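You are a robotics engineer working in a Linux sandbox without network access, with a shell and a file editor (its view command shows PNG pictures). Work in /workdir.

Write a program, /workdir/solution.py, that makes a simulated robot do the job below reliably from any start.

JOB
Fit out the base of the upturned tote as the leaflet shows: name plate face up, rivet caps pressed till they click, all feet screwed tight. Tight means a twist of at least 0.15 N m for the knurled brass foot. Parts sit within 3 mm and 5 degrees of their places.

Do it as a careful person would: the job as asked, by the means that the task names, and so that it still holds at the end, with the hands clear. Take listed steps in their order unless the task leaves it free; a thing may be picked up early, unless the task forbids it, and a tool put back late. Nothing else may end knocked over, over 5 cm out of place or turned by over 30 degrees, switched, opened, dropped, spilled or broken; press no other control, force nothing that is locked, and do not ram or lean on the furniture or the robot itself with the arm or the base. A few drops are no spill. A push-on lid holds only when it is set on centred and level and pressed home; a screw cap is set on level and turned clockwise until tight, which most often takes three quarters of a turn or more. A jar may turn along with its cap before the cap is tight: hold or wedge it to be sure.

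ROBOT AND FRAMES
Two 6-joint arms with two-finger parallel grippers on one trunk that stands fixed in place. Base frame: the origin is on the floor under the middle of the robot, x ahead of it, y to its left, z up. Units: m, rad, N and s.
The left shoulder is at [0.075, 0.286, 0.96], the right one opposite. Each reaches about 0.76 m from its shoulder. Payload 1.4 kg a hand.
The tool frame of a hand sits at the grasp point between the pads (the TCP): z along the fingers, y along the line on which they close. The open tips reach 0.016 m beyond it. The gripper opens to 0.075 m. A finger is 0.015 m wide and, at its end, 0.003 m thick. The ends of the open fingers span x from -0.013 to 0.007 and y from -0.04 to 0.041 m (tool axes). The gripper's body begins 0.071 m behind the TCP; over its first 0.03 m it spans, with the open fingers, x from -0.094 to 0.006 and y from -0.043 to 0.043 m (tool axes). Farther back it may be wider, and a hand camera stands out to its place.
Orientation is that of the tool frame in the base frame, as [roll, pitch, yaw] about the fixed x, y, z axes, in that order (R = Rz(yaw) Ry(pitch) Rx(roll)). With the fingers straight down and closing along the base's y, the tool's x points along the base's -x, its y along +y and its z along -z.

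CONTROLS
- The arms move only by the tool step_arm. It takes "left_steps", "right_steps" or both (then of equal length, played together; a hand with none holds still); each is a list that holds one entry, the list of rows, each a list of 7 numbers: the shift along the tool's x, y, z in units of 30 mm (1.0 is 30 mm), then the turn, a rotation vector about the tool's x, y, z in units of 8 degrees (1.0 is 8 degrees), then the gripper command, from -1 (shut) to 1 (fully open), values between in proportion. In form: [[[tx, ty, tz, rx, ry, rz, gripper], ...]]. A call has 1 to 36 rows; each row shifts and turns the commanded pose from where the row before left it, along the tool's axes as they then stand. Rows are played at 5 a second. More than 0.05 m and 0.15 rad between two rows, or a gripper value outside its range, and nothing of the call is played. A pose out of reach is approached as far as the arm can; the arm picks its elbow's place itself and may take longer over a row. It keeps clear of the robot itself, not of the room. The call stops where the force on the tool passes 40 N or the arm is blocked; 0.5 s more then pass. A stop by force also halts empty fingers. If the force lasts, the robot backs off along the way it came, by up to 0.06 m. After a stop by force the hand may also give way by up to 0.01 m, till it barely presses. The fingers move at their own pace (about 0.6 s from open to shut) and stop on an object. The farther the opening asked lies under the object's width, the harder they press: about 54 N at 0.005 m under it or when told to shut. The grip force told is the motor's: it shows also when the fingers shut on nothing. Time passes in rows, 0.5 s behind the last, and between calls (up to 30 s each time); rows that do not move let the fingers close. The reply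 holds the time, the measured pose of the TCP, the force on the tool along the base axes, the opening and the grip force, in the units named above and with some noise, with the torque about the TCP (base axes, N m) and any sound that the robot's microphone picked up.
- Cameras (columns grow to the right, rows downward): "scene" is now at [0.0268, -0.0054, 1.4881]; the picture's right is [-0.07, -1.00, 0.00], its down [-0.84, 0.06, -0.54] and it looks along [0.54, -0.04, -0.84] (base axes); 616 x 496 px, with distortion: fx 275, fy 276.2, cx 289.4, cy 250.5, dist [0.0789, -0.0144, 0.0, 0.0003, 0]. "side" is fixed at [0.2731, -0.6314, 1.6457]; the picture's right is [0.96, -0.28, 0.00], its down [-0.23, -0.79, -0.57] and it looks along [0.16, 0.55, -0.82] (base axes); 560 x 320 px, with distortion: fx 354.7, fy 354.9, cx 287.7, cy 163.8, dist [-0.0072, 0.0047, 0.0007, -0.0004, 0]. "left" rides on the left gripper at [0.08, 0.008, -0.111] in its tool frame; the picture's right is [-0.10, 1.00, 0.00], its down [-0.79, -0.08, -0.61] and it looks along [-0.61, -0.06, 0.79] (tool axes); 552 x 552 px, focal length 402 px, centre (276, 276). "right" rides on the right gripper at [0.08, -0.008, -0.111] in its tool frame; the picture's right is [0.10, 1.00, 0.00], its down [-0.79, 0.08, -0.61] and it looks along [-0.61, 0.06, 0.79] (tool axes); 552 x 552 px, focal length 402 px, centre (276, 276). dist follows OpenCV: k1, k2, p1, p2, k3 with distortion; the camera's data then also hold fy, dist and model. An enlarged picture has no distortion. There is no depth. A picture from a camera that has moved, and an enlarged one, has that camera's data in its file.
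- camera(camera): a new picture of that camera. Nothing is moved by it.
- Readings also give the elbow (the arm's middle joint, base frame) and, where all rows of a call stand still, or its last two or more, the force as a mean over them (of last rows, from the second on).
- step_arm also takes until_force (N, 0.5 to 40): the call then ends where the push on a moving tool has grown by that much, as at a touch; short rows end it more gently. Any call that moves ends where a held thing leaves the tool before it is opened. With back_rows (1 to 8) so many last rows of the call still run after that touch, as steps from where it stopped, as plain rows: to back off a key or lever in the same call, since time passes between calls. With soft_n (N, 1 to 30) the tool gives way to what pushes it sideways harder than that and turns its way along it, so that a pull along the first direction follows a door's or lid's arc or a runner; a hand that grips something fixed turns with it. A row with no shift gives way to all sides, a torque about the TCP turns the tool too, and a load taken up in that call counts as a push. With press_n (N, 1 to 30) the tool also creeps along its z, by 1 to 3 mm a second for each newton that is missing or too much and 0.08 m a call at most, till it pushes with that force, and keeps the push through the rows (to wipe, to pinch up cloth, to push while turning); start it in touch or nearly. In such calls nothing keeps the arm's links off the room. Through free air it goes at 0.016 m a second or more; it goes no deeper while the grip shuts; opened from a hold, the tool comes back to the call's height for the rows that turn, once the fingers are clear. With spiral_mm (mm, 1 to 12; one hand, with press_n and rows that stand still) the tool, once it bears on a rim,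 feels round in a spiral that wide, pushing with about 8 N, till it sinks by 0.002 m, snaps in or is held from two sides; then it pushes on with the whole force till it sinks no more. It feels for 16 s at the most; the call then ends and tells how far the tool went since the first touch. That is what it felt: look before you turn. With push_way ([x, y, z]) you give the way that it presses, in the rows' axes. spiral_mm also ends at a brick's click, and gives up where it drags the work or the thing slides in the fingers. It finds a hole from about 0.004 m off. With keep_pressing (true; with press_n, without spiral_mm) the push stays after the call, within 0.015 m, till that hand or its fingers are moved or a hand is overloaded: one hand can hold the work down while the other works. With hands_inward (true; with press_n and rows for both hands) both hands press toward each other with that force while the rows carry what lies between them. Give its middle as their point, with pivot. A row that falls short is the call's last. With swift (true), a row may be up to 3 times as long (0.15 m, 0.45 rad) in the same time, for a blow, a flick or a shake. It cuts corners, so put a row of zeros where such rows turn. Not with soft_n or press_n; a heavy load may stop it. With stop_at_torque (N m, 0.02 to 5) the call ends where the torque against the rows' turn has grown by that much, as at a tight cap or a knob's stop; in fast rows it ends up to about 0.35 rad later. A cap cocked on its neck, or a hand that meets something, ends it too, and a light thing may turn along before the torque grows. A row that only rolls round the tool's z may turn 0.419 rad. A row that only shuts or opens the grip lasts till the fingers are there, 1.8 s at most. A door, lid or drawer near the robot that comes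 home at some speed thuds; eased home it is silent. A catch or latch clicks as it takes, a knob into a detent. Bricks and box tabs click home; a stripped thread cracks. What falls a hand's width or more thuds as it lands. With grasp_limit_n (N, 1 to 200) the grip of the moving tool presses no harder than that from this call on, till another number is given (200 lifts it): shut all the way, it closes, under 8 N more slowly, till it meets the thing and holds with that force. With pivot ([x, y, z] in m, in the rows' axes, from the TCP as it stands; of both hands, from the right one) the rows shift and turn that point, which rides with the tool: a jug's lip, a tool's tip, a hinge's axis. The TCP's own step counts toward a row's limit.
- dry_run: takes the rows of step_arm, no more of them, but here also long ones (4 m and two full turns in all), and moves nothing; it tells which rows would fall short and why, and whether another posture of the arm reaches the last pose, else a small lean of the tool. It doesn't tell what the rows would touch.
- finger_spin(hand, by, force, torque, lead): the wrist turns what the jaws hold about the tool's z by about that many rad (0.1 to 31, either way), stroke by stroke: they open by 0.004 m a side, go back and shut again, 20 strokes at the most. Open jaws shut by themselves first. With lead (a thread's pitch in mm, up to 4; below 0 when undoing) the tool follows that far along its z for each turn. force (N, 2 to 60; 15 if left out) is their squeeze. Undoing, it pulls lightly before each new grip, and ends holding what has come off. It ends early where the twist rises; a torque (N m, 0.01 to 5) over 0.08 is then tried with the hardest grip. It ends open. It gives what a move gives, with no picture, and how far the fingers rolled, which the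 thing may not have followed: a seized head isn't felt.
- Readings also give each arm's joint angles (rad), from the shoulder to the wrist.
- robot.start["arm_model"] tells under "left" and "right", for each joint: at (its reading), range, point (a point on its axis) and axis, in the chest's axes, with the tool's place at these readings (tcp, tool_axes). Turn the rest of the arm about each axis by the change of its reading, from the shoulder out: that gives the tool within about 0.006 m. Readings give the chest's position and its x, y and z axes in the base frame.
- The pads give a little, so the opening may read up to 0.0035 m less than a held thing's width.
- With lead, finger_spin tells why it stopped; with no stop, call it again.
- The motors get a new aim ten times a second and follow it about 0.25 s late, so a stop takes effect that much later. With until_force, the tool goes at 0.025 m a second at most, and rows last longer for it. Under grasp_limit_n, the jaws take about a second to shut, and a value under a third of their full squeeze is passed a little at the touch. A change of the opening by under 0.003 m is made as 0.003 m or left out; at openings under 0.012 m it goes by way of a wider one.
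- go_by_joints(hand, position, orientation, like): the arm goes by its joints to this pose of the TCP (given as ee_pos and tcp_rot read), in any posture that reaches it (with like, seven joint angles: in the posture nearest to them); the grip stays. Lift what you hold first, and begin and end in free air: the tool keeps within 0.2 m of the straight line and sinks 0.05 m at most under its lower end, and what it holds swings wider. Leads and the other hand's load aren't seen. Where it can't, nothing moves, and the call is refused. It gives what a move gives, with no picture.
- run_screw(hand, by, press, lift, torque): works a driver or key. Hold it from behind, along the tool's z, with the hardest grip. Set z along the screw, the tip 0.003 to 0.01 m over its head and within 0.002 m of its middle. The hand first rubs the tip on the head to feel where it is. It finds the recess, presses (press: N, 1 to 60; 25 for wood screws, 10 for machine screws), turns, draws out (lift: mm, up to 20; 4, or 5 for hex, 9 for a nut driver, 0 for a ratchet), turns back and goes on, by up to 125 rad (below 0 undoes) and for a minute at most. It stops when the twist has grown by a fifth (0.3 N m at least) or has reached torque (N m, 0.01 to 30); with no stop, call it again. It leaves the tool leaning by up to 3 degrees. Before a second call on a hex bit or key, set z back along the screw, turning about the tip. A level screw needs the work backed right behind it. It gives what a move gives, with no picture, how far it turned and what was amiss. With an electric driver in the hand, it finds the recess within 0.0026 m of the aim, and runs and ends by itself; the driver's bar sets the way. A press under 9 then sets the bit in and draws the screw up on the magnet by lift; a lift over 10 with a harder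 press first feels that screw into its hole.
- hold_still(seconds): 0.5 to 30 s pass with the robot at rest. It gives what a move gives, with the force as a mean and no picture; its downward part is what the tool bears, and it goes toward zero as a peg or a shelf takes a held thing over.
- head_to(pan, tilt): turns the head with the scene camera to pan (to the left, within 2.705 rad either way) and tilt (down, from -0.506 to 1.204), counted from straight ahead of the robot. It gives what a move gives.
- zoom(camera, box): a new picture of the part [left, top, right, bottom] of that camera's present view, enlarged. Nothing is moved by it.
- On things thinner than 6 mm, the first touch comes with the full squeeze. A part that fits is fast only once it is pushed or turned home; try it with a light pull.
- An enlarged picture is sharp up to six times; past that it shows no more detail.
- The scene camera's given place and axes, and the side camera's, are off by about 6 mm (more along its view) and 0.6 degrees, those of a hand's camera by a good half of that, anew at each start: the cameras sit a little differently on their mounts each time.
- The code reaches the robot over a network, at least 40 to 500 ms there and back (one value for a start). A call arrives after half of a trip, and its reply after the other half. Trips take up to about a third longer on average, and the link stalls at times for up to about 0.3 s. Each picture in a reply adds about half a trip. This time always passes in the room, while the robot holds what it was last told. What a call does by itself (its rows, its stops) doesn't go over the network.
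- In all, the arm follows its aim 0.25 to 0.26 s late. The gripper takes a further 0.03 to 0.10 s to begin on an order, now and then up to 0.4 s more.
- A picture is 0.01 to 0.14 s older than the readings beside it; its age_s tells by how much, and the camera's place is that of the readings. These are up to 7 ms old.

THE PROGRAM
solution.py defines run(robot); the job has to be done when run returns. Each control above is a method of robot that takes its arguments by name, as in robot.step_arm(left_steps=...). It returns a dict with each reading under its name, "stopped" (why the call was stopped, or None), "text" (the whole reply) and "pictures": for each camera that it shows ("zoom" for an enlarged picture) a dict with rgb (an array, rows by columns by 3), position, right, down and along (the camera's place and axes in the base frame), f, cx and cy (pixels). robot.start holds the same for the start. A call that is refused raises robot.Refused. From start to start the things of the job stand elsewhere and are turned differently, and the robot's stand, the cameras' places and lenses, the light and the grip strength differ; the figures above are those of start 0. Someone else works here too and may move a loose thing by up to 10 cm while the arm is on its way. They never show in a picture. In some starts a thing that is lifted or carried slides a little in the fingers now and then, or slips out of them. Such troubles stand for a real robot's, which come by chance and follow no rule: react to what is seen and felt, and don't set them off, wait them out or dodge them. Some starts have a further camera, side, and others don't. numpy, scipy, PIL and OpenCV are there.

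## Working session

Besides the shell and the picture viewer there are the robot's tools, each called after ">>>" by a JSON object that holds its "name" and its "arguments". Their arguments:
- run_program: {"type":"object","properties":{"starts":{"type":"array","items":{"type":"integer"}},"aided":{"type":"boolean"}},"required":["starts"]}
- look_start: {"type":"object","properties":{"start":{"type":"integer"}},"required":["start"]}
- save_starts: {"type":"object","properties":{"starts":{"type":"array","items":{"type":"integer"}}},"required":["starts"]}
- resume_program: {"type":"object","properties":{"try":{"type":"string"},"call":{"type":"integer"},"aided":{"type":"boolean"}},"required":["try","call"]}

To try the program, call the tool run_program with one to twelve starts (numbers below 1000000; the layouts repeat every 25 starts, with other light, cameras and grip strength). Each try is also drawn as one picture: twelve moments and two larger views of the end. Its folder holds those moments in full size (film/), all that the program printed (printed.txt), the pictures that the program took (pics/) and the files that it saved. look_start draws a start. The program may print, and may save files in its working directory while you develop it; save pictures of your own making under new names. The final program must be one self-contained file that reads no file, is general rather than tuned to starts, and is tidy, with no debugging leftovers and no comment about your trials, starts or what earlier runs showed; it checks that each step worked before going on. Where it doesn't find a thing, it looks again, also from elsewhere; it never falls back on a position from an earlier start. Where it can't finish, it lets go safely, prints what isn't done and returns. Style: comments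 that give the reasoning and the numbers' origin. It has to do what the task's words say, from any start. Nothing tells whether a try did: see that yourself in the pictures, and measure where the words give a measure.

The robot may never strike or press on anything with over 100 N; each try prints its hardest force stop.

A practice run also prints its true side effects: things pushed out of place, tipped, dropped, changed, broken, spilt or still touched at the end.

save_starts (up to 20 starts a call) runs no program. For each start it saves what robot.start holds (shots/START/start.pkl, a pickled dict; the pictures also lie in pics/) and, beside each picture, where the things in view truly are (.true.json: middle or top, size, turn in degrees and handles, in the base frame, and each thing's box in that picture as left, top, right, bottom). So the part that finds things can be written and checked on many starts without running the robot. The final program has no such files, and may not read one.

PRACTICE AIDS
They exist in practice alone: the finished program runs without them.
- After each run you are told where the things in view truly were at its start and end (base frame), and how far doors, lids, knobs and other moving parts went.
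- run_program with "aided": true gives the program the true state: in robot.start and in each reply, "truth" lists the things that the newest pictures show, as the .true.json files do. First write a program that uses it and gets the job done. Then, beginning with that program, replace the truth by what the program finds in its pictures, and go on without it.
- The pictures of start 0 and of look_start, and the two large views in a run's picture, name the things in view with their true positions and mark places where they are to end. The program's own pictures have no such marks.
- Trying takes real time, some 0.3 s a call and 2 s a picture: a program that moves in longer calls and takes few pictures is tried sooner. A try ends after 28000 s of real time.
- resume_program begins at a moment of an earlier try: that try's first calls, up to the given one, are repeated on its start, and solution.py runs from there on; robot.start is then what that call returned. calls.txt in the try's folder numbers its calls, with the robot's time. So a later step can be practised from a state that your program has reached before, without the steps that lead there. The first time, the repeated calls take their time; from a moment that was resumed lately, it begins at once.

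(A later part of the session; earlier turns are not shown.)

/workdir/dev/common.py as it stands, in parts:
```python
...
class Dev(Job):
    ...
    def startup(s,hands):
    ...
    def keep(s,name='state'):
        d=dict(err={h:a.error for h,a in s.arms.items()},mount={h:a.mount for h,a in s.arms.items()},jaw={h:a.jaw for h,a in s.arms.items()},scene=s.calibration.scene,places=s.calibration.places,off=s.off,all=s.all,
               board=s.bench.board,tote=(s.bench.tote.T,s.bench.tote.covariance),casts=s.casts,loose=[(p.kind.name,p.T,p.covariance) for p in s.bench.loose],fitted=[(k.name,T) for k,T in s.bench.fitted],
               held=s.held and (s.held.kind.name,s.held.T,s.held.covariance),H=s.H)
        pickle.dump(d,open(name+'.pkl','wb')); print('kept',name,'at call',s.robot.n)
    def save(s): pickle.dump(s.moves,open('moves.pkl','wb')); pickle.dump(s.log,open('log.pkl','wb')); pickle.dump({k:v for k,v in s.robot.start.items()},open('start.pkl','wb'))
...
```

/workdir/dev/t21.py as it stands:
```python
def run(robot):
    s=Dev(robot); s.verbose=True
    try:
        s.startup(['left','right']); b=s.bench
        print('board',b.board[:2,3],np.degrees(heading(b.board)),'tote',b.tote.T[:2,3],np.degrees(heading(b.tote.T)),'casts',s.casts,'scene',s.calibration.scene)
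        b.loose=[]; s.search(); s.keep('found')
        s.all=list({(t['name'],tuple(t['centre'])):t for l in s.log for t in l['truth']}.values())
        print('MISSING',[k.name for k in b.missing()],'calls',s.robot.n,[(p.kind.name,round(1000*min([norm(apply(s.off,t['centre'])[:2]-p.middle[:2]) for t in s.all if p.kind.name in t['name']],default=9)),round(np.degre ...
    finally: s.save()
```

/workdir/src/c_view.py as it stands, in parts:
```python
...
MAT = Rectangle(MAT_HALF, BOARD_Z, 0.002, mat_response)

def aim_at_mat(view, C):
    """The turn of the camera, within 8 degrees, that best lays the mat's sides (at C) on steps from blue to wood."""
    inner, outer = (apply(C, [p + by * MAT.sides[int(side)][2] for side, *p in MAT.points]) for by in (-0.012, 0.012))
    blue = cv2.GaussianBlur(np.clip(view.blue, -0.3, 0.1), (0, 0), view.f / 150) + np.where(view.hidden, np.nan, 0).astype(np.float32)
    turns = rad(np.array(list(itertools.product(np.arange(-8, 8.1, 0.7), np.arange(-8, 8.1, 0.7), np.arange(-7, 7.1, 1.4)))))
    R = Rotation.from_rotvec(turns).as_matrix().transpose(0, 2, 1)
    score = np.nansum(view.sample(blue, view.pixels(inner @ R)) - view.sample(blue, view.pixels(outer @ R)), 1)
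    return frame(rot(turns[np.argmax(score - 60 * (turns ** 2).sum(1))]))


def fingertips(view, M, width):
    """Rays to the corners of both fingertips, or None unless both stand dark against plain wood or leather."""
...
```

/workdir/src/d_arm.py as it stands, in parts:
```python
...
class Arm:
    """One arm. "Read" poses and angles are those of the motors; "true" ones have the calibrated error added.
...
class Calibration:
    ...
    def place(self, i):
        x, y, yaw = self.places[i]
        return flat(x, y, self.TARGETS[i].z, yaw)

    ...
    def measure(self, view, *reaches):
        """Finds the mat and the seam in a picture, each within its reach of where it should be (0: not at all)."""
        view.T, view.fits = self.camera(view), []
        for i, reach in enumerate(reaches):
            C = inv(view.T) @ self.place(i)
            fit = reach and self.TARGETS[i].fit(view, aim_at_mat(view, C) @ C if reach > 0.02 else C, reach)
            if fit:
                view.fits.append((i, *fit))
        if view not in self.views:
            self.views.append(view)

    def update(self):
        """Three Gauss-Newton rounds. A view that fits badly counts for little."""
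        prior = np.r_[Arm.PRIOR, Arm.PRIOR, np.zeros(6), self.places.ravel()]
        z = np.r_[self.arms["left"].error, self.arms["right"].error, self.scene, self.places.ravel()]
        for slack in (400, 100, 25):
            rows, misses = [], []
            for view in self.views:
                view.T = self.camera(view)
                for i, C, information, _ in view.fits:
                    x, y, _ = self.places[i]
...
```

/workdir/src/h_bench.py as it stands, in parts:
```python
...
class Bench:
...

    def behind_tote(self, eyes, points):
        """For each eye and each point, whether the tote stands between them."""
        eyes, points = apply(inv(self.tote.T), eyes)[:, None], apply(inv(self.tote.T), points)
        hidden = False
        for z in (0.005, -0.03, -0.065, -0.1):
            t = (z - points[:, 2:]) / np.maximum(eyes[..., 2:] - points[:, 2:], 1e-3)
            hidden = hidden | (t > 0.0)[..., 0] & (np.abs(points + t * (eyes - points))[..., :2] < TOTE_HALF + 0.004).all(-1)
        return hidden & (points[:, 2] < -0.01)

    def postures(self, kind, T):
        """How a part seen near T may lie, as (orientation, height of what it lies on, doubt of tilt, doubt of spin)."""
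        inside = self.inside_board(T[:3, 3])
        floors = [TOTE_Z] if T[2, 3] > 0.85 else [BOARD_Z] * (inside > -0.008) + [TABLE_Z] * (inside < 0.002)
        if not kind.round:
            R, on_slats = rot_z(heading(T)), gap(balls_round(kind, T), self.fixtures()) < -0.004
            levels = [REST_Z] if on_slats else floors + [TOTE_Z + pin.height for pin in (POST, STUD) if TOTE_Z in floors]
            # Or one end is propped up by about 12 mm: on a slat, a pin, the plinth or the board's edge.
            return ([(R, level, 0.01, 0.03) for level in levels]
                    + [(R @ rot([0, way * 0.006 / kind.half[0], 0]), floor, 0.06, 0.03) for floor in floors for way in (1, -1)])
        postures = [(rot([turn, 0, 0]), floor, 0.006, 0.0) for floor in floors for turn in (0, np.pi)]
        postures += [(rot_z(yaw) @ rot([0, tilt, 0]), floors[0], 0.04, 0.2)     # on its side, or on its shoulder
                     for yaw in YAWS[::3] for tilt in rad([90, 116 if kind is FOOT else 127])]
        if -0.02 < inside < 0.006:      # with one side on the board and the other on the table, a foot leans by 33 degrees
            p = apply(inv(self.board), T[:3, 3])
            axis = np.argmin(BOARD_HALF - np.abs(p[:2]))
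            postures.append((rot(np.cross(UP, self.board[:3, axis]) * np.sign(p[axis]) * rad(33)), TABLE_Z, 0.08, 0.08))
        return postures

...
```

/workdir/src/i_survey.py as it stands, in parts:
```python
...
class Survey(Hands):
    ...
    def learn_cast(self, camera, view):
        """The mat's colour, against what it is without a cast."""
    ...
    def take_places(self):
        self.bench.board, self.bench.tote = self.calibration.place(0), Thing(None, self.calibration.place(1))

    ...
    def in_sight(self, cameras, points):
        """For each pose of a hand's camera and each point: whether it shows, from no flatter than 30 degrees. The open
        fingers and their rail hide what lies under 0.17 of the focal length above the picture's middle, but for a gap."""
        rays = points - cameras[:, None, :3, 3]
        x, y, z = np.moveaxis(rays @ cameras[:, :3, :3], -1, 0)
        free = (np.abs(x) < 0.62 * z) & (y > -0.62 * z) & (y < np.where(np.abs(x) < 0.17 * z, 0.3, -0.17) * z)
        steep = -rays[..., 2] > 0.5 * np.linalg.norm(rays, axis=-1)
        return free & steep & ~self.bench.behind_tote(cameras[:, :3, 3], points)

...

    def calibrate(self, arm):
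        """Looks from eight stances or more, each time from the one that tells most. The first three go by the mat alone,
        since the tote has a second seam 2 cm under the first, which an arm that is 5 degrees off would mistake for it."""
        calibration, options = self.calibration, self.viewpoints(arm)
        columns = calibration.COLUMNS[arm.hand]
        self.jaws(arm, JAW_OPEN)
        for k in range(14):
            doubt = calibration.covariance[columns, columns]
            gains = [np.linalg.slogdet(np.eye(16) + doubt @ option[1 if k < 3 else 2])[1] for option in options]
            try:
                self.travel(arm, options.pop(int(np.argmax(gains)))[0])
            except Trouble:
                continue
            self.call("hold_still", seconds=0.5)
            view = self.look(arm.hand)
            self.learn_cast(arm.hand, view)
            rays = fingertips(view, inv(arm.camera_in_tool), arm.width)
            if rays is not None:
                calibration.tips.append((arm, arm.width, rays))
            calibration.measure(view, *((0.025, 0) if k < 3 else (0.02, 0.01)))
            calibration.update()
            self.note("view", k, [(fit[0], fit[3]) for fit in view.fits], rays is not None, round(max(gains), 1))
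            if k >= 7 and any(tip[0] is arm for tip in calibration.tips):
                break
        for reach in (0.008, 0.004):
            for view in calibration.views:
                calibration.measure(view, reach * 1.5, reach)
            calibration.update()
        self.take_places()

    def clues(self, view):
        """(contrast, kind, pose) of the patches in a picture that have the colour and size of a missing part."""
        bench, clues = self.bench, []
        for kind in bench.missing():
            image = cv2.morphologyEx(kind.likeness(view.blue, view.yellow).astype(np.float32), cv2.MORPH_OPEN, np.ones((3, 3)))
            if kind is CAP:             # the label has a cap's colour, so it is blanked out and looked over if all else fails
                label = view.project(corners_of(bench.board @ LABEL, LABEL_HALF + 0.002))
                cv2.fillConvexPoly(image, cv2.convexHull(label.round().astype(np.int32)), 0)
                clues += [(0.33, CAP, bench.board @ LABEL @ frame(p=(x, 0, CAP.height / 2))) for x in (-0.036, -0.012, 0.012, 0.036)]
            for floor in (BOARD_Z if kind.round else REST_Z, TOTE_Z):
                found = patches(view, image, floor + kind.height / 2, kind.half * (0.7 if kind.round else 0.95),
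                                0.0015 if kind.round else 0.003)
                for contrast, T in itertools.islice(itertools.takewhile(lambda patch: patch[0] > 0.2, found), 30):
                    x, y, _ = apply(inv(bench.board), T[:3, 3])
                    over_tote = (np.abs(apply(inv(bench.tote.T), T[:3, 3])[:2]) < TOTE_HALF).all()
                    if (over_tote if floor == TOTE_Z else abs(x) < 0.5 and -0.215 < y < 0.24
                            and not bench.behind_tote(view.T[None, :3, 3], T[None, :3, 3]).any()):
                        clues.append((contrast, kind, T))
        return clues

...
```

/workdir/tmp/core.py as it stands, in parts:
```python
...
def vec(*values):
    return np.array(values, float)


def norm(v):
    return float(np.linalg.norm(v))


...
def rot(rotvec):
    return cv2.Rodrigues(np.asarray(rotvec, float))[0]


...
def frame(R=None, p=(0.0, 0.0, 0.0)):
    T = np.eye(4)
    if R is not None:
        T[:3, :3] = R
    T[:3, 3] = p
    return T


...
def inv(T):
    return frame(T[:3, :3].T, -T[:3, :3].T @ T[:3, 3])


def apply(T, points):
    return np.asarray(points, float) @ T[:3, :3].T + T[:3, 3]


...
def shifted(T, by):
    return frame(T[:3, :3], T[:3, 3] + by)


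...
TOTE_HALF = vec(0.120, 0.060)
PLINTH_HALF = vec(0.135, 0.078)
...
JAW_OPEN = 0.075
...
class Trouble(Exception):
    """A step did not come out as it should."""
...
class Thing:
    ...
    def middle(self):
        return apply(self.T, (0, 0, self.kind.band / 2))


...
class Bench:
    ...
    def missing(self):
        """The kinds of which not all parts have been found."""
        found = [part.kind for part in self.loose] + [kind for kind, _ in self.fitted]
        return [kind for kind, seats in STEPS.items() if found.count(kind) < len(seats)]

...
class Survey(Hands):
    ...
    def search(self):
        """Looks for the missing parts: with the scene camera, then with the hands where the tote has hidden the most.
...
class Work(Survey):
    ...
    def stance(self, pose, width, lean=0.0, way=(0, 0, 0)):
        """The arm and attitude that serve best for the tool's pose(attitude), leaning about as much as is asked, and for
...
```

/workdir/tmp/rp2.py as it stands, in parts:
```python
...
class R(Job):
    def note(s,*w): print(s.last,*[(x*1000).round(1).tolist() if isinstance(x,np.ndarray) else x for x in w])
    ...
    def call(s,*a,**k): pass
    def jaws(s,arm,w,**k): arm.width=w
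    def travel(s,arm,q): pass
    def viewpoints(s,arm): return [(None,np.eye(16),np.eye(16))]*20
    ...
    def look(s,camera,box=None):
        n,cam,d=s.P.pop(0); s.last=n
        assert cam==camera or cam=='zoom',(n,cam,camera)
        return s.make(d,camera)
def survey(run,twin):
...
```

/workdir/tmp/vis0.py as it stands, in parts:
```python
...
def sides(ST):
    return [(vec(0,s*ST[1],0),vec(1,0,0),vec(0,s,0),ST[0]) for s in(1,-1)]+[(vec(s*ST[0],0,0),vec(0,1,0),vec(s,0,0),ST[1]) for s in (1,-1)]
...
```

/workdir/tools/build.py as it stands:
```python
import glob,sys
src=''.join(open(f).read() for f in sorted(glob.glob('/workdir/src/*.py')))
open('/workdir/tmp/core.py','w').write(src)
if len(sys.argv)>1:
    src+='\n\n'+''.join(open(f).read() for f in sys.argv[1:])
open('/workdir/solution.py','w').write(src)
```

```bash
cd /workdir && python3 - <<'EOF'
def sub(f,a,b,n=1):
    s=open(f).read(); assert s.count(a)==n,(f,a,s.count(a)); open(f,'w').write(s.replace(a,b))
sub('src/c_view.py','''def aim_at_mat(view, C):
    """The turn of the camera, within 8 degrees, that best lays the mat's sides (at C) on steps from blue to wood."""
    inner, outer = (apply(C, [p + by * MAT.sides[int(side)][2] for side, *p in MAT.points]) for by in (-0.012, 0.012))
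''','''def behind_tote(tote, eyes, points):
    """For each eye and each point, whether a tote at that pose stands between them."""
    eyes, points = apply(inv(tote), eyes)[:, None], apply(inv(tote), points)
    hidden = False
    for z in (0.005, -0.03, -0.065, -0.1):
        t = (z - points[:, 2:]) / np.maximum(eyes[..., 2:] - points[:, 2:], 1e-3)
        hidden = hidden | (t > 0.0)[..., 0] & (np.abs(points + t * (eyes - points))[..., :2] < TOTE_HALF + 0.004).all(-1)
    return hidden & (points[:, 2] < -0.01)


def aim_at_mat(view, mat, tote):
    """The mat's pose in the camera, with the camera turned by up to 8 degrees so that its sides lie best on steps from
    blue to wood. The stretches that the tote covers are left out, since its plinth makes such steps too."""
    C, points = inv(view.T) @ mat, apply(mat, MAT.points[:, 1:])
    covered = (np.abs(apply(inv(tote), points)[:, :2]) < PLINTH_HALF + 0.012).all(1) | behind_tote(tote, view.T[None, :3, 3], points)[0]
    inner, outer = (apply(C, [p + by * MAT.sides[int(side)][2] for side, *p in MAT.points[~covered]]) for by in (-0.012, 0.012))
''')
sub('src/c_view.py','''    return frame(rot(turns[np.argmax(score - 60 * (turns ** 2).sum(1))]))
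''','''    return frame(rot(turns[np.argmax(score - 60 * (turns ** 2).sum(1))])) @ C
''')
sub('src/d_arm.py','''            C = inv(view.T) @ self.place(i)
            fit = reach and self.TARGETS[i].fit(view, aim_at_mat(view, C) @ C if reach > 0.02 else C, reach)
''','''            C = aim_at_mat(view, self.place(0), self.place(1)) if reach > 0.02 else inv(view.T) @ self.place(i)
            fit = reach and self.TARGETS[i].fit(view, C, reach)
''')
sub('src/d_arm.py','''    def update(self):
''','''    def views_of(self, arm):
        return [view for view in self.views if view.stance and view.stance[0] is arm]

    def forget(self, arm):
        self.views = [view for view in self.views if view not in self.views_of(arm)]
        self.tips = [tip for tip in self.tips if tip[0] is not arm]
        arm.error = Arm.PRIOR.copy()
        self.update()

    def refine(self):
        """Measures all views again, close to where the sides are now expected."""
        for reach in (0.008, 0.004):
            for view in self.views:
                self.measure(view, reach * 1.5, reach)
            self.update()

    def update(self):
''')
s=open('src/h_bench.py').read(); a=s.index('    def behind_tote(self'); b=s.index('    def postures(self')
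s=s[:a]+s[b:]; open('src/h_bench.py','w').write(s)
s=open('src/i_survey.py').read()
s=s.replace('self.bench.behind_tote(','behind_tote(self.bench.tote.T, ').replace('bench.behind_tote(','behind_tote(bench.tote.T, ')
a=s.index('    def calibrate(self, arm)'); b=s.index('    def clues(self')
s=s[:a]+'''    def calibration_view(self, arm, options):
        """Looks from the stance that tells most. The first three go by the mat alone, since the tote has a second seam
        2 cm under the first, which an arm that is 5 degrees off would mistake for it."""
        calibration = self.calibration
        early, columns = len(calibration.views_of(arm)) < 3, calibration.COLUMNS[arm.hand]
        doubt = calibration.covariance[columns, columns]
        gains = [np.linalg.slogdet(np.eye(16) + doubt @ option[1 if early else 2])[1] for option in options]
        self.travel(arm, options.pop(int(np.argmax(gains)))[0])
        self.call("hold_still", seconds=0.5)
        view = self.look(arm.hand)
        self.learn_cast(arm.hand, view)
        rays = fingertips(view, inv(arm.camera_in_tool), arm.width)
        if rays is not None:
            calibration.tips.append((arm, arm.width, rays))
        calibration.measure(view, *((0.025, 0) if early else (0.02, 0.01)))
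        calibration.update()
        self.note("view", [(fit[0], fit[3]) for fit in view.fits], rays is not None, round(norm((arm.error - Arm.PRIOR) / Arm.SPREAD), 1))

    def calibrate(self, arm):
        """Takes eight views, or more till the fingertips have shown, and begins anew if a wrong edge has misled it. A sound
        error is about 4 spreads long, as 16 terms of one spread make it, and lets a view show three sides on average."""
        calibration, options = self.calibration, self.viewpoints(arm)
        self.jaws(arm, JAW_OPEN)
        for _ in range(50):
            try:
                self.calibration_view(arm, options)
            except Trouble:
                continue
            views = calibration.views_of(arm)
            if norm((arm.error - Arm.PRIOR) / Arm.SPREAD) > 7:
                calibration.forget(arm)
            elif len(views) >= (8 if any(tip[0] is arm for tip in calibration.tips) else 14):
                calibration.refine()
                if sum(fit[3] for view in views for fit in view.fits) >= 2 * len(views):
                    return self.take_places()
                calibration.forget(arm)
        raise Trouble(f"the {arm.hand} arm cannot be calibrated")

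'''+s[b:]
open('src/i_survey.py','w').write(s)
EOF
grep -n "behind_tote" src/*.py | cut -c1-170; python3 tools/build.py dev/common.py dev/t21.py; sed -i 's/\]\*20/]*60/' tmp/rp2.py; python3 tmp/rp2.py 050_start13 051_start13 2>&1 | head -24
cat > tmp/rp4.py <<'EOF'
import sys; sys.path.insert(0,'/workdir/tmp')
from rp2 import *
# the same without the tote mask, to exercise the check
orig=core.aim_at_mat; core.aim_at_mat=lambda v,m,t:orig(v,m,shifted(t,vec(3,0,0)))
survey('050_start13','051_start13')
EOF
python3 tmp/rp4.py 2>&1 | head -14
```

```text
src/c_view.py:165:def behind_tote(tote, eyes, points):
src/c_view.py:179:    covered = (np.abs(apply(inv(tote), points)[:, :2]) < PLINTH_HALF + 0.012).all(1) | behind_tote(tote, view.T[None, :3, 3], points)[0]
src/i_survey.py:113:        return free & steep & ~behind_tote(self.bench.tote.T, cameras[:, :3, 3], points)
src/i_survey.py:142:            if (on_leather | on_wood & ~behind_tote(self.bench.tote.T, eye[None], ground)[0]).all():
src/i_survey.py:201:                            and not behind_tote(bench.tote.T, view.T[None, :3, 3], T[None, :3, 3]).any()):
src/i_survey.py:240:        unseen *= np.where(behind_tote(bench.tote.T, view.T[None, :3, 3], grid)[0], 1, 0.03)
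8 bench [(0, 4), (1, 4)] [[422.0, 14.0, -1570.8], [561.6, -34.9, -1764.8]]
14 view [(0, 3)] False 1.9
18 view [(0, 3)] False 2.4
22 view [(0, 3)] False 3.2
26 view [(0, 3), (1, 2)] True 3.7
30 view [(0, 3), (1, 2)] True 3.5
34 view [(0, 1), (1, 4)] False 2.9
38 view [(0, 3)] False 3.1
42 view [(1, 3)] False 3.2
left over 46
left [-0.23  0.09 -3.49  0.96  0.87 -0.09 -0.01  0.69  0.54 -0.1 ] [  1.5  -0.3 -10.1] [-0.19  0.33  0.13]
54 view [(0, 3)] False 1.0
58 view [(0, 2)] True 3.7
62 view [(0, 3)] False 3.2
66 view [(0, 2), (1, 2)] False 3.0
70 view [(0, 3), (1, 2)] True 2.9
74 view [(1, 3)] False 2.9
78 view [(0, 1)] False 2.9
82 view [(1, 2)] True 2.7
right [-0.15  0.31 -1.69  0.9  -0.36  0.74  0.04  0.23  0.08 -0.16] [3.9 4.4 4.7] [-0.45 -0.2  -0.13]
board [0.423 0.004] -89.86641682203852 tote [ 0.563 -0.04 ] -100.56223469556615 {'scene': (np.float32(0.029321909), np.float32(-0.007962652)), 'left': (np.float32(-0.053570986), np.float32(-0.0015920214)), 'right': (np.float32(-0.049804762), np.float32(-0.0057929903))} [ 0.002  0.003 -0.004  0.005  0.006 -0.012]
twin left [-0.68  0.28 -0.37  1.32  0.41 -0.07 -0.01  0.04  0.5  -0.15] [  0.9  -0.7 -10.1] [-0.35  0.54  0.23]
twin right [-0.15  0.93 -1.52  1.41 -0.28  0.52 -0.    0.09  0.26 -0.09] [3.5 4.1 4.6] [-0.55 -0.14  0.04]
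tote [ 0.563 -0.04 ] -100.68458743910111
8 bench [(0, 4), (1, 4)] [[422.0, 14.0, -1570.8], [561.6, -34.9, -1764.8]]
14 view [(0, 2)] False 4.8
18 view [(0, 3)] False 6.0
22 view [(0, 3)] False 10.3
26 view [(0, 3)] True 1.5
30 view [(0, 2)] True 1.7
34 view [(0, 1)] False 1.7
38 view [(0, 3)] False 2.0
42 view [(1, 3)] False 3.5
46 view [(0, 3)] True 4.7
ended (54, 'right', 'left')
left [ 1.11 -0.55 -1.73  0.97  1.52  0.95  0.21  0.35 -0.33 -0.09] [-0.1 -0.1 -9.9] [-0.12  0.88  0.22]
58 view [(0, 2)] True 1.9
62 view [(0, 3)] False 2.9
```

```bash
cd /workdir && cat > dev/t21.py <<'EOF'
import contextlib
def run(robot):
    s=Dev(robot); s.verbose=True
    try:
        with open('notes.txt','w') as f, contextlib.redirect_stdout(f):
            s.startup(['left','right']); b=s.bench; n=s.robot.n
            b.loose=[]; s.search(); s.keep('found')
        s.all=list({(t['name'],tuple(t['centre'])):t for l in s.log for t in l['truth']}.values())
        def near(p): return min([(round(1000*norm(apply(s.off,t['centre'])[:2]-p.middle[:2])),t['tilt']) for t in s.all if p.kind.name in t['name']],default=(999,0))
        print('MISSING',[k.name for k in b.missing()],'calls',n,s.robot.n,'ODD',[(p.kind.name,near(p),round(np.degrees(p.tilt))) for p in b.loose if near(p)[0]>8 or abs(near(p)[1]-np.degrees(p.tilt))>12])
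    finally: s.save()
EOF
python3 tools/build.py dev/common.py dev/t21.py
```

```text
(no output)
```

>>> {"name": "run_program", "arguments": {"starts": [25,26,27,28,29,30,31,32,33,34,35,38], "aided": true}}

```text
start 25: the program ran to its end; ended at 307 s after 100 calls; force stops 0; side effects: none; picture: runs/052_start25/film.png
truly, at the start (base frame, m): upturned tote bag middle [0.546, -0.061, 0.818], turned 11.0 degrees; leather runner middle [0.5, 0.167, 0.759], turned -93.0 degrees; leather runner middle [0.566, 0.164, 0.759], turned -93.0 degrees; brass name plate middle [0.539, -0.335, 0.758], turned -93.0 degrees; rivet cap middle [0.503, -0.25, 0.754], turned -39.0 degrees; rivet cap middle [0.497, -0.442, 0.754], turned 101.0 degrees; knurled brass foot middle [0.303, 0.128, 0.748], turned -172.0 degrees; knurled brass foot middle [0.333, -0.077, 0.757], turned 146.0 degrees; knurled brass foot middle [0.313, -0.142, 0.752], turned -161.0 degrees; knurled brass foot middle [0.475, -0.211, 0.757], turned 61.0 degrees; tote job board middle [0.476, -0.087, 0.748], turned -93.0 degrees
truly, at the end (base frame, m): upturned tote bag middle [0.546, -0.061, 0.818], turned 11.0 degrees; leather runner middle [0.5, 0.167, 0.759], turned -93.0 degrees; leather runner middle [0.566, 0.164, 0.759], turned -93.0 degrees; brass name plate middle [0.539, -0.335, 0.758], turned -93.0 degrees; rivet cap middle [0.503, -0.25, 0.754], turned -39.0 degrees; rivet cap middle [0.497, -0.442, 0.754], turned 101.0 degrees; knurled brass foot middle [0.303, 0.128, 0.748], turned -172.0 degrees; knurled brass foot middle [0.333, -0.077, 0.757], turned 146.0 degrees; knurled brass foot middle [0.313, -0.142, 0.752], turned -161.0 degrees; knurled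 brass foot middle [0.475, -0.211, 0.757], turned 61.0 degrees; tote job board middle [0.476, -0.087, 0.748], turned -93.0 degrees
MISSING [] calls 59 100 ODD []

start 26: the program ran to its end; ended at 319 s after 110 calls; force stops 0; side effects: none; picture: runs/052_start26/film.png
truly, at the start (base frame, m): upturned tote bag middle [0.47, -0.085, 0.818], turned -92.0 degrees; leather runner middle [0.473, 0.19, 0.759], turned -92.0 degrees; leather runner middle [0.539, 0.188, 0.759], turned -92.0 degrees; brass name plate middle [0.515, -0.312, 0.758], turned -92.0 degrees; rivet cap middle [0.475, -0.408, 0.754], turned -85.0 degrees; knurled brass foot middle [0.367, 0.242, 0.757], turned 178.0 degrees; knurled brass foot middle [0.597, 0.247, 0.757], turned 71.0 degrees; knurled brass foot middle [0.585, -0.091, 0.757], turned -144.0 degrees; knurled brass foot middle [0.418, -0.277, 0.757], turned 162.0 degrees
truly, at the end (base frame, m): upturned tote bag middle [0.47, -0.085, 0.818], turned -92.0 degrees; leather runner middle [0.473, 0.19, 0.759], turned -92.0 degrees; leather runner middle [0.539, 0.188, 0.759], turned -92.0 degrees; brass name plate middle [0.515, -0.312, 0.758], turned -92.0 degrees; rivet cap middle [0.597, -0.007, 0.754], turned 78.0 degrees; rivet cap middle [0.475, -0.408, 0.754], turned -85.0 degrees; knurled brass foot middle [0.367, 0.242, 0.757], turned 178.0 degrees; knurled brass foot middle [0.597, 0.247, 0.757], turned 71.0 degrees; knurled brass foot middle [0.585, -0.091, 0.757], turned -144.0 degrees; knurled brass foot middle [0.418, -0.277, 0.757], turned 162.0 degrees; tote leaflet middle [0.777, 0.01, 0.873], turned -78.0 degrees; tote job board middle [0.451, -0.064, 0.748], turned -92.0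 degrees
MISSING [] calls 59 110 ODD []

start 27: the program ran to its end; ended at 274 s after 105 calls; force stops 0; side effects: none; picture: runs/052_start27/film.png
truly, at the start (base frame, m): upturned tote bag middle [0.495, -0.07, 0.818], turned -90.0 degrees; leather runner middle [0.487, 0.205, 0.759], turned -90.0 degrees; leather runner middle [0.553, 0.205, 0.759], turned -90.0 degrees; brass name plate middle [0.55, -0.295, 0.758], turned -90.0 degrees; rivet cap middle [0.617, -0.237, 0.754], turned 95.0 degrees; rivet cap middle [0.484, -0.37, 0.754], turned -94.0 degrees; knurled brass foot middle [0.647, -0.082, 0.748], turned -162.0 degrees; knurled brass foot middle [0.351, 0.236, 0.757], turned -50.0 degrees; knurled brass foot middle [0.368, -0.228, 0.757], turned -77.0 degrees; knurled brass foot middle [0.364, -0.366, 0.757], turned 62.0 degrees
truly, at the end (base frame, m): upturned tote bag middle [0.495, -0.07, 0.818], turned -90.0 degrees; leather runner middle [0.487, 0.205, 0.759], turned -90.0 degrees; leather runner middle [0.553, 0.205, 0.759], turned -90.0 degrees; brass name plate middle [0.55, -0.295, 0.758], turned -90.0 degrees; rivet cap middle [0.617, -0.237, 0.754], turned 95.0 degrees; rivet cap middle [0.484, -0.37, 0.754], turned -94.0 degrees; knurled brass foot middle [0.647, -0.082, 0.748], turned -162.0 degrees; knurled brass foot middle [0.351, 0.236, 0.757], turned -50.0 degrees; knurled brass foot middle [0.368, -0.228, 0.757], turned -77.0 degrees; knurled brass foot middle [0.364, -0.366, 0.757], turned 62.0 degrees; tote job board middle [0.475, -0.05, 0.748], turned -90.0 degrees; tote leaflet middle [0.84, -0.029, 0.873], turned -82.0 degrees
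MISSING [] calls 60 105 ODD [('cap', (9, 0), 0)]

start 28: the program ran to its end; ended at 302 s after 106 calls; force stops 0; side effects: none; picture: runs/052_start28/film.png
truly, at the start (base frame, m): upturned tote bag middle [0.495, -0.02, 0.818], turned -90.0 degrees; leather runner middle [0.487, 0.255, 0.759], turned -90.0 degrees; leather runner middle [0.553, 0.255, 0.759], turned -90.0 degrees; brass name plate middle [0.55, -0.245, 0.758], turned -90.0 degrees; rivet cap middle [0.356, -0.127, 0.754], turned 13.0 degrees; rivet cap middle [0.533, -0.307, 0.754], turned -165.0 degrees; knurled brass foot middle [0.369, 0.101, 0.757], turned 141.0 degrees; knurled brass foot middle [0.641, 0.024, 0.748], turned 110.0 degrees; knurled brass foot middle [0.457, -0.32, 0.757], turned 70.0 degrees; knurled brass foot middle [0.611, -0.103, 0.757], turned 162.0 degrees; tote job board middle [0.475, 0.0, 0.748], turned -90.0 degrees
truly, at the end (base frame, m): upturned tote bag middle [0.495, -0.02, 0.818], turned -90.0 degrees; leather runner middle [0.487, 0.255, 0.759], turned -90.0 degrees; leather runner middle [0.553, 0.255, 0.759], turned -90.0 degrees; brass name plate middle [0.55, -0.245, 0.758], turned -90.0 degrees; rivet cap middle [0.356, -0.127, 0.754], turned 13.0 degrees; rivet cap middle [0.533, -0.307, 0.754], turned -165.0 degrees; knurled brass foot middle [0.369, 0.101, 0.757], turned 141.0 degrees; knurled brass foot middle [0.641, 0.024, 0.748], turned 110.0 degrees; knurled brass foot middle [0.457, -0.32, 0.757], turned 70.0 degrees; knurled brass foot middle [0.611, -0.103, 0.757], turned 162.0 degrees; tote job board middle [0.475, 0.0, 0.748], turned -90.0 degrees; tote leaflet middle [0.809, 0.102, 0.873], turned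 -88.0 degrees
MISSING [] calls 59 106 ODD []

start 29: the program ran to its end; ended at 298 s after 115 calls; force stops 0; side effects: none; picture: runs/052_start29/film.png
truly, at the start (base frame, m): upturned tote bag middle [0.452, -0.117, 0.818], turned -91.0 degrees; leather runner middle [0.447, 0.158, 0.759], turned -91.0 degrees; leather runner middle [0.513, 0.157, 0.759], turned -91.0 degrees; brass name plate middle [0.505, -0.343, 0.758], turned -91.0 degrees; rivet cap middle [0.554, -0.006, 0.754], turned 130.0 degrees; rivet cap middle [0.428, -0.454, 0.754], turned -19.0 degrees; knurled brass foot middle [0.581, 0.131, 0.757], turned 20.0 degrees; knurled brass foot middle [0.61, -0.049, 0.748], turned 121.0 degrees; knurled brass foot middle [0.324, -0.345, 0.757], turned 179.0 degrees; knurled brass foot middle [0.332, -0.286, 0.757], turned -16.0 degrees; tote job board middle [0.432, -0.097, 0.748], turned -91.0 degrees
truly, at the end (base frame, m): upturned tote bag middle [0.452, -0.117, 0.818], turned -91.0 degrees; leather runner middle [0.447, 0.158, 0.759], turned -91.0 degrees; leather runner middle [0.513, 0.157, 0.759], turned -91.0 degrees; brass name plate middle [0.505, -0.343, 0.758], turned -91.0 degrees; rivet cap middle [0.554, -0.006, 0.754], turned 130.0 degrees; rivet cap middle [0.428, -0.454, 0.754], turned -19.0 degrees; knurled brass foot middle [0.581, 0.131, 0.757], turned 20.0 degrees; knurled brass foot middle [0.61, -0.049, 0.748], turned 121.0 degrees; knurled brass foot middle [0.324, -0.345, 0.757], turned 179.0 degrees; knurled brass foot middle [0.332, -0.286, 0.757], turned -16.0 degrees; tote job board middle [0.432, -0.097, 0.748], turned -91.0 degrees; tote leaflet middle [0.722, -0.106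, 0.873], turned -92.0 degrees
MISSING [] calls 59 115 ODD []

start 30: the program ran to its end; ended at 287 s after 99 calls; force stops 0; side effects: none; picture: runs/052_start30/film.png
truly, at the start (base frame, m): upturned tote bag middle [0.404, -0.175, 0.818], turned 178.0 degrees; leather runner middle [0.407, 0.172, 0.759], turned -91.0 degrees; leather runner middle [0.473, 0.171, 0.759], turned -91.0 degrees; brass name plate middle [0.458, -0.329, 0.758], turned -91.0 degrees; rivet cap middle [0.314, -0.414, 0.754], turned -35.0 degrees; rivet cap middle [0.464, -0.429, 0.754], turned 8.0 degrees; knurled brass foot middle [0.304, 0.047, 0.757], turned 173.0 degrees; knurled brass foot middle [0.553, 0.015, 0.752], turned 167.0 degrees; knurled brass foot middle [0.24, -0.13, 0.757], turned 177.0 degrees; knurled brass foot middle [0.27, -0.287, 0.757], turned -133.0 degrees; tote job board middle [0.389, -0.082, 0.748], turned -91.0 degrees
truly, at the end (base frame, m): upturned tote bag middle [0.404, -0.175, 0.818], turned 178.0 degrees; leather runner middle [0.407, 0.172, 0.759], turned -91.0 degrees; leather runner middle [0.473, 0.171, 0.759], turned -91.0 degrees; brass name plate middle [0.458, -0.329, 0.758], turned -91.0 degrees; rivet cap middle [0.314, -0.414, 0.754], turned -35.0 degrees; rivet cap middle [0.464, -0.429, 0.754], turned 8.0 degrees; knurled brass foot middle [0.304, 0.047, 0.757], turned 173.0 degrees; knurled brass foot middle [0.553, 0.015, 0.752], turned 167.0 degrees; knurled brass foot middle [0.24, -0.13, 0.757], turned 177.0 degrees; knurled brass foot middle [0.27, -0.287, 0.757], turned -133.0 degrees; tote job board middle [0.389, -0.082, 0.748], turned -91.0 degrees; blue thread cone middle [0.81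, -0.69, 0.802], turned 90.0 degrees; tote leaflet middle [0.747, -0.055, 0.873], turned -90.0 degrees
MISSING [] calls 59 99 ODD []

start 31: the program ran to its end; ended at 309 s after 110 calls; force stops 0; side effects: none; picture: runs/052_start31/film.png
truly, at the start (base frame, m): upturned tote bag middle [0.422, -0.066, 0.818], turned -95.0 degrees; leather runner middle [0.438, 0.208, 0.759], turned -95.0 degrees; leather runner middle [0.504, 0.203, 0.759], turned -95.0 degrees; brass name plate middle [0.458, -0.295, 0.758], turned -95.0 degrees; rivet cap middle [0.277, -0.255, 0.754], turned 58.0 degrees; rivet cap middle [0.373, -0.359, 0.754], turned 152.0 degrees; knurled brass foot middle [0.3, 0.144, 0.757], turned -100.0 degrees; knurled brass foot middle [0.293, 0.272, 0.757], turned 9.0 degrees; knurled brass foot middle [0.549, -0.019, 0.757], turned 49.0 degrees; knurled brass foot middle [0.288, -0.364, 0.757], turned -153.0 degrees; tote job board middle [0.404, -0.045, 0.748], turned -95.0 degrees
truly, at the end (base frame, m): upturned tote bag middle [0.422, -0.066, 0.818], turned -95.0 degrees; leather runner middle [0.438, 0.208, 0.759], turned -95.0 degrees; leather runner middle [0.504, 0.203, 0.759], turned -95.0 degrees; brass name plate middle [0.458, -0.295, 0.758], turned -95.0 degrees; rivet cap middle [0.277, -0.255, 0.754], turned 58.0 degrees; rivet cap middle [0.373, -0.359, 0.754], turned 152.0 degrees; knurled brass foot middle [0.3, 0.144, 0.757], turned -100.0 degrees; knurled brass foot middle [0.293, 0.272, 0.757], turned 9.0 degrees; knurled brass foot middle [0.549, -0.019, 0.757], turned 49.0 degrees; knurled brass foot middle [0.288, -0.364, 0.757], turned -153.0 degrees; tote job board middle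 [0.404, -0.045, 0.748], turned -95.0 degrees; tote leaflet middle [0.742, -0.001, 0.873], turned -85.0 degrees
MISSING [] calls 59 110 ODD []

start 32: the program ran to its end; ended at 269 s after 97 calls; force stops 0; side effects: none; picture: runs/052_start32/film.png
truly, at the start (base frame, m): upturned tote bag middle [0.431, -0.071, 0.818], turned -169.0 degrees; leather runner middle [0.406, 0.237, 0.759], turned -94.0 degrees; leather runner middle [0.472, 0.232, 0.759], turned -94.0 degrees; brass name plate middle [0.434, -0.266, 0.758], turned -94.0 degrees; rivet cap middle [0.4, -0.203, 0.754], turned -107.0 degrees; rivet cap middle [0.378, -0.265, 0.754], turned 1.0 degrees; knurled brass foot middle [0.534, 0.239, 0.757], turned -89.0 degrees; knurled brass foot middle [0.246, 0.026, 0.757], turned -91.0 degrees; knurled brass foot middle [0.485, -0.334, 0.757], turned 18.0 degrees; knurled brass foot middle [0.342, -0.247, 0.757], turned 112.0 degrees; tote job board middle [0.377, -0.017, 0.748], turned -94.0 degrees
truly, at the end (base frame, m): upturned tote bag middle [0.431, -0.071, 0.818], turned -169.0 degrees; leather runner middle [0.406, 0.237, 0.759], turned -94.0 degrees; leather runner middle [0.472, 0.232, 0.759], turned -94.0 degrees; brass name plate middle [0.434, -0.266, 0.758], turned -94.0 degrees; rivet cap middle [0.4, -0.203, 0.754], turned -107.0 degrees; rivet cap middle [0.378, -0.265, 0.754], turned 1.0 degrees; knurled brass foot middle [0.534, 0.239, 0.757], turned -89.0 degrees; knurled brass foot middle [0.246, 0.026, 0.757], turned -91.0 degrees; knurled brass foot middle [0.485, -0.334, 0.757], turned 18.0 degrees; knurled brass foot middle [0.342, -0.247, 0.757], turned 112.0 degrees; tote job board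 middle [0.377, -0.017, 0.748], turned -94.0 degrees; tote leaflet middle [0.754, -0.087, 0.873], turned -96.0 degrees
MISSING [] calls 59 97 ODD []

start 33: the program ran to its end; ended at 353 s after 159 calls; force stops 0; side effects: none; picture: runs/052_start33/film.png
truly, at the start (base frame, m): upturned tote bag middle [0.556, -0.138, 0.818], turned -32.0 degrees; leather runner middle [0.495, 0.144, 0.759], turned -90.0 degrees; leather runner middle [0.561, 0.143, 0.759], turned -90.0 degrees; brass name plate middle [0.557, -0.357, 0.758], turned -90.0 degrees; rivet cap middle [0.361, -0.446, 0.754], turned -35.0 degrees; rivet cap middle [0.483, -0.42, 0.754], turned -152.0 degrees; knurled brass foot middle [0.383, 0.217, 0.757], turned -112.0 degrees; knurled brass foot middle [0.361, 0.099, 0.757], turned 2.0 degrees; knurled brass foot middle [0.615, -0.399, 0.757], turned 111.0 degrees; knurled brass foot middle [0.38, -0.396, 0.757], turned 153.0 degrees; tote job board middle [0.482, -0.111, 0.748], turned -90.0 degrees
truly, at the end (base frame, m): upturned tote bag middle [0.556, -0.138, 0.818], turned -32.0 degrees; leather runner middle [0.495, 0.144, 0.759], turned -90.0 degrees; leather runner middle [0.561, 0.143, 0.759], turned -90.0 degrees; brass name plate middle [0.557, -0.357, 0.758], turned -90.0 degrees; rivet cap middle [0.361, -0.446, 0.754], turned -35.0 degrees; rivet cap middle [0.483, -0.42, 0.754], turned -152.0 degrees; knurled brass foot middle [0.383, 0.217, 0.757], turned -112.0 degrees; knurled brass foot middle [0.361, 0.099, 0.757], turned 2.0 degrees; knurled brass foot middle [0.615, -0.399, 0.757], turned 111.0 degrees; knurled brass foot middle [0.38, -0.396, 0.757], turned 153.0 degrees; tote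 job board middle [0.482, -0.111, 0.748], turned -90.0 degrees
MISSING [] calls 121 159 ODD []

start 34: the program ran to its end; ended at 288 s after 114 calls; force stops 0; side effects: none; picture: runs/052_start34/film.png
truly, at the start (base frame, m): upturned tote bag middle [0.445, -0.111, 0.818], turned -93.0 degrees; leather runner middle [0.45, 0.164, 0.759], turned -93.0 degrees; leather runner middle [0.516, 0.161, 0.759], turned -93.0 degrees; brass name plate middle [0.49, -0.338, 0.758], turned -93.0 degrees; rivet cap middle [0.598, -0.101, 0.745], turned 158.0 degrees; rivet cap middle [0.444, -0.376, 0.754], turned 124.0 degrees; knurled brass foot middle [0.392, 0.253, 0.757], turned 6.0 degrees; knurled brass foot middle [0.59, -0.01, 0.752], turned 126.0 degrees; knurled brass foot middle [0.418, -0.272, 0.757], turned 76.0 degrees; knurled brass foot middle [0.561, -0.229, 0.757], turned 84.0 degrees; tote job board middle [0.426, -0.09, 0.748], turned -93.0 degrees
truly, at the end (base frame, m): upturned tote bag middle [0.445, -0.111, 0.818], turned -93.0 degrees; leather runner middle [0.45, 0.164, 0.759], turned -93.0 degrees; leather runner middle [0.516, 0.161, 0.759], turned -93.0 degrees; brass name plate middle [0.49, -0.338, 0.758], turned -93.0 degrees; rivet cap middle [0.598, -0.101, 0.745], turned 158.0 degrees; rivet cap middle [0.444, -0.376, 0.754], turned 124.0 degrees; knurled brass foot middle [0.392, 0.253, 0.757], turned 6.0 degrees; knurled brass foot middle [0.59, -0.01, 0.752], turned 126.0 degrees; knurled brass foot middle [0.418, -0.272, 0.757], turned 76.0 degrees; knurled brass foot middle [0.561, -0.229, 0.757], turned 84.0 degrees; tote job board middle [0.426, -0.09, 0.748], turned -93.0 degrees;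 tote leaflet middle [0.754, 0.02, 0.873], turned -81.0 degrees
MISSING [] calls 60 114 ODD []

start 35: the program ran to its end; ended at 335 s after 113 calls; force stops 0; side effects: none; picture: runs/052_start35/film.png
truly, at the start (base frame, m): upturned tote bag middle [0.395, -0.07, 0.818], turned -90.0 degrees; leather runner middle [0.387, 0.205, 0.759], turned -90.0 degrees; leather runner middle [0.453, 0.205, 0.759], turned -90.0 degrees; brass name plate middle [0.45, -0.295, 0.758], turned -90.0 degrees; rivet cap middle [0.203, -0.222, 0.745], turned 79.0 degrees; rivet cap middle [0.467, -0.387, 0.754], turned 170.0 degrees; knurled brass foot middle [0.52, 0.035, 0.757], turned 148.0 degrees; knurled brass foot middle [0.34, 0.283, 0.757], turned 45.0 degrees; knurled brass foot middle [0.544, -0.09, 0.748], turned -11.0 degrees; knurled brass foot middle [0.266, -0.193, 0.757], turned 160.0 degrees; tote job board middle [0.375, -0.05, 0.748], turned -90.0 degrees
truly, at the end (base frame, m): upturned tote bag middle [0.395, -0.07, 0.818], turned -90.0 degrees; leather runner middle [0.387, 0.205, 0.759], turned -90.0 degrees; leather runner middle [0.453, 0.205, 0.759], turned -90.0 degrees; brass name plate middle [0.45, -0.295, 0.758], turned -90.0 degrees; rivet cap middle [0.203, -0.222, 0.745], turned 79.0 degrees; rivet cap middle [0.467, -0.387, 0.754], turned 170.0 degrees; knurled brass foot middle [0.52, 0.035, 0.757], turned 148.0 degrees; knurled brass foot middle [0.34, 0.283, 0.757], turned 45.0 degrees; knurled brass foot middle [0.544, -0.09, 0.748], turned -11.0 degrees; knurled brass foot middle [0.266, -0.193, 0.757], turned 160.0 degrees; tote job board middle [0.375, -0.05, 0.748], turned -90.0 degrees;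 tote leaflet middle [0.696, -0.063, 0.873], turned -93.0 degrees
MISSING [] calls 59 113 ODD []

start 38: the program ran to its end; ended at 335 s after 116 calls; force stops 0; side effects: none; picture: runs/052_start38/film.png
truly, at the start (base frame, m): upturned tote bag middle [0.564, -0.044, 0.818], turned 79.0 degrees; leather runner middle [0.437, 0.255, 0.759], turned -90.0 degrees; leather runner middle [0.503, 0.255, 0.759], turned -90.0 degrees; brass name plate middle [0.5, -0.245, 0.758], turned -90.0 degrees; rivet cap middle [0.418, -0.182, 0.754], turned -97.0 degrees; rivet cap middle [0.422, -0.27, 0.754], turned 110.0 degrees; knurled brass foot middle [0.56, 0.199, 0.757], turned -149.0 degrees; knurled brass foot middle [0.366, 0.235, 0.757], turned -140.0 degrees; knurled brass foot middle [0.278, -0.149, 0.757], turned -116.0 degrees; knurled brass foot middle [0.521, -0.325, 0.757], turned -12.0 degrees; tote job board middle [0.425, 0.0, 0.748], turned -90.0 degrees
truly, at the end (base frame, m): upturned tote bag middle [0.564, -0.044, 0.818], turned 79.0 degrees; leather runner middle [0.437, 0.255, 0.759], turned -90.0 degrees; leather runner middle [0.503, 0.255, 0.759], turned -90.0 degrees; brass name plate middle [0.5, -0.245, 0.758], turned -90.0 degrees; rivet cap middle [0.418, -0.182, 0.754], turned -97.0 degrees; knurled brass foot middle [0.56, 0.199, 0.757], turned -149.0 degrees; knurled brass foot middle [0.338, 0.154, 0.757], turned -144.0 degrees; knurled brass foot middle [0.278, -0.149, 0.757], turned -116.0 degrees; knurled brass foot middle [0.521, -0.325, 0.757], turned -12.0 degrees; tote job board middle [0.425, 0.0, 0.748], turned -90.0 degrees
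MISSING [] calls 61 116 ODD []
```

```bash
cd /workdir && ls && ls runs | tail -5 && cat tools/final.py && wc -l src/*.py && grep -c . runs/052_start33/notes.txt; cut -c1-200 runs/052_start33/notes.txt | head -60
```

```text
__pycache__
dev
final_v1.py
lib.py
pics
runs
shots
solution.py
src
src_bak1
src_bak2
src_bak3
src_bak4
src_bak5
src_bak6
src_bak7
start0
tmp
tools
052_start32
052_start33
052_start34
052_start35
052_start38
import glob,re
src=''.join(open(f).read() for f in sorted(glob.glob('/workdir/src/*.py')))
hook='\n    def note(self, *words):\n        pass\n'
assert src.count(hook)==1
src=src.replace(hook,'')
src=re.sub(r'(?m)^ *self\.note\(.*\n','',src)
assert 'note(' not in src
compile(src,'solution.py','exec')
open('/workdir/solution.py','w').write(src)
    86 src/a_geom.py
    29 src/b_dims.py
   237 src/c_view.py
   237 src/d_arm.py
    69 src/e_rig.py
   110 src/f_move.py
   203 src/g_parts.py
   362 src/h_bench.py
   213 src/i_hands.py
   259 src/i_survey.py
   313 src/j_work.py
   293 src/k_job.py
  2411 total
49
7 bench [(0, 4), (1, 4)] [[482.0, -118.0, -1605.7], [556.5, -147.0, -566.3]]
12 view [(0, 3)] False 1.3
15 view [(0, 3)] False 2.2
18 view [(0, 2)] False 2.2
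21 view [(0, 2)] False 2.3
24 view [(0, 1)] False 2.3
27 view [(0, 2)] False 2.3
30 view [(0, 1)] False 2.3
33 view [(0, 2)] False 2.4
36 view [(0, 2)] False 2.3
39 view [(0, 1)] False 2.7
42 view [(0, 2)] False 2.7
45 view [(0, 1)] False 2.8
48 view [(0, 2)] False 2.6
51 view [(0, 1)] False 2.6
54 view [(0, 2)] False 1.0
57 view [(0, 3)] False 2.0
61 view [(0, 3)] False 2.2
65 view [(0, 2)] False 2.1
68 view [(0, 1)] False 2.2
71 view [(0, 2)] False 2.2
74 view [(0, 3)] False 2.2
77 view [(0, 3), (1, 3)] False 2.3
80 view [(0, 2)] False 2.3
83 view [(0, 1)] False 2.3
86 view [(0, 1)] False 2.4
89 view [(0, 2)] False 2.5
92 view [(0, 1)] False 2.4
95 view [(0, 1)] False 2.4
100 view [(0, 3)] False 1.7
103 view [(0, 3)] False 1.8
106 view [(0, 2)] False 2.1
109 view [(0, 3), (1, 2)] True 2.8
112 view [(0, 3), (1, 2)] False 2.5
115 view [(0, 2), (1, 4)] False 2.9
118 view [(0, 1), (1, 3)] True 3.4
121 view [(0, 1), (1, 3)] False 3.4
121 off [ 0.0114 -0.0073  0.    ] -0.008723061645285565
kept state at call 121
130 inspect runner left 1.18 [573.8, 139.8, 757.0] 0
135 inspect plate right 1.11 [561.7, -364.6, 757.0] 0
139 inspect runner left 1.1 [508.2, 141.9, 757.0] 0
142 inspect foot left 1.22 [373.6, 93.8, 749.0] 0
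145 inspect foot left 1.24 [394.5, 214.6, 749.0] 0
150 inspect foot right 1.22 [383.9, -401.5, 749.0] 0
153 inspect cap right 1.04 [488.7, -427.8, 749.0] 0
156 inspect foot right 1.25 [622.3, -407.7, 749.0] 0
159 inspect cap right 1.13 [363.8, -451.4, 749.0] 0
kept found at call 159
```

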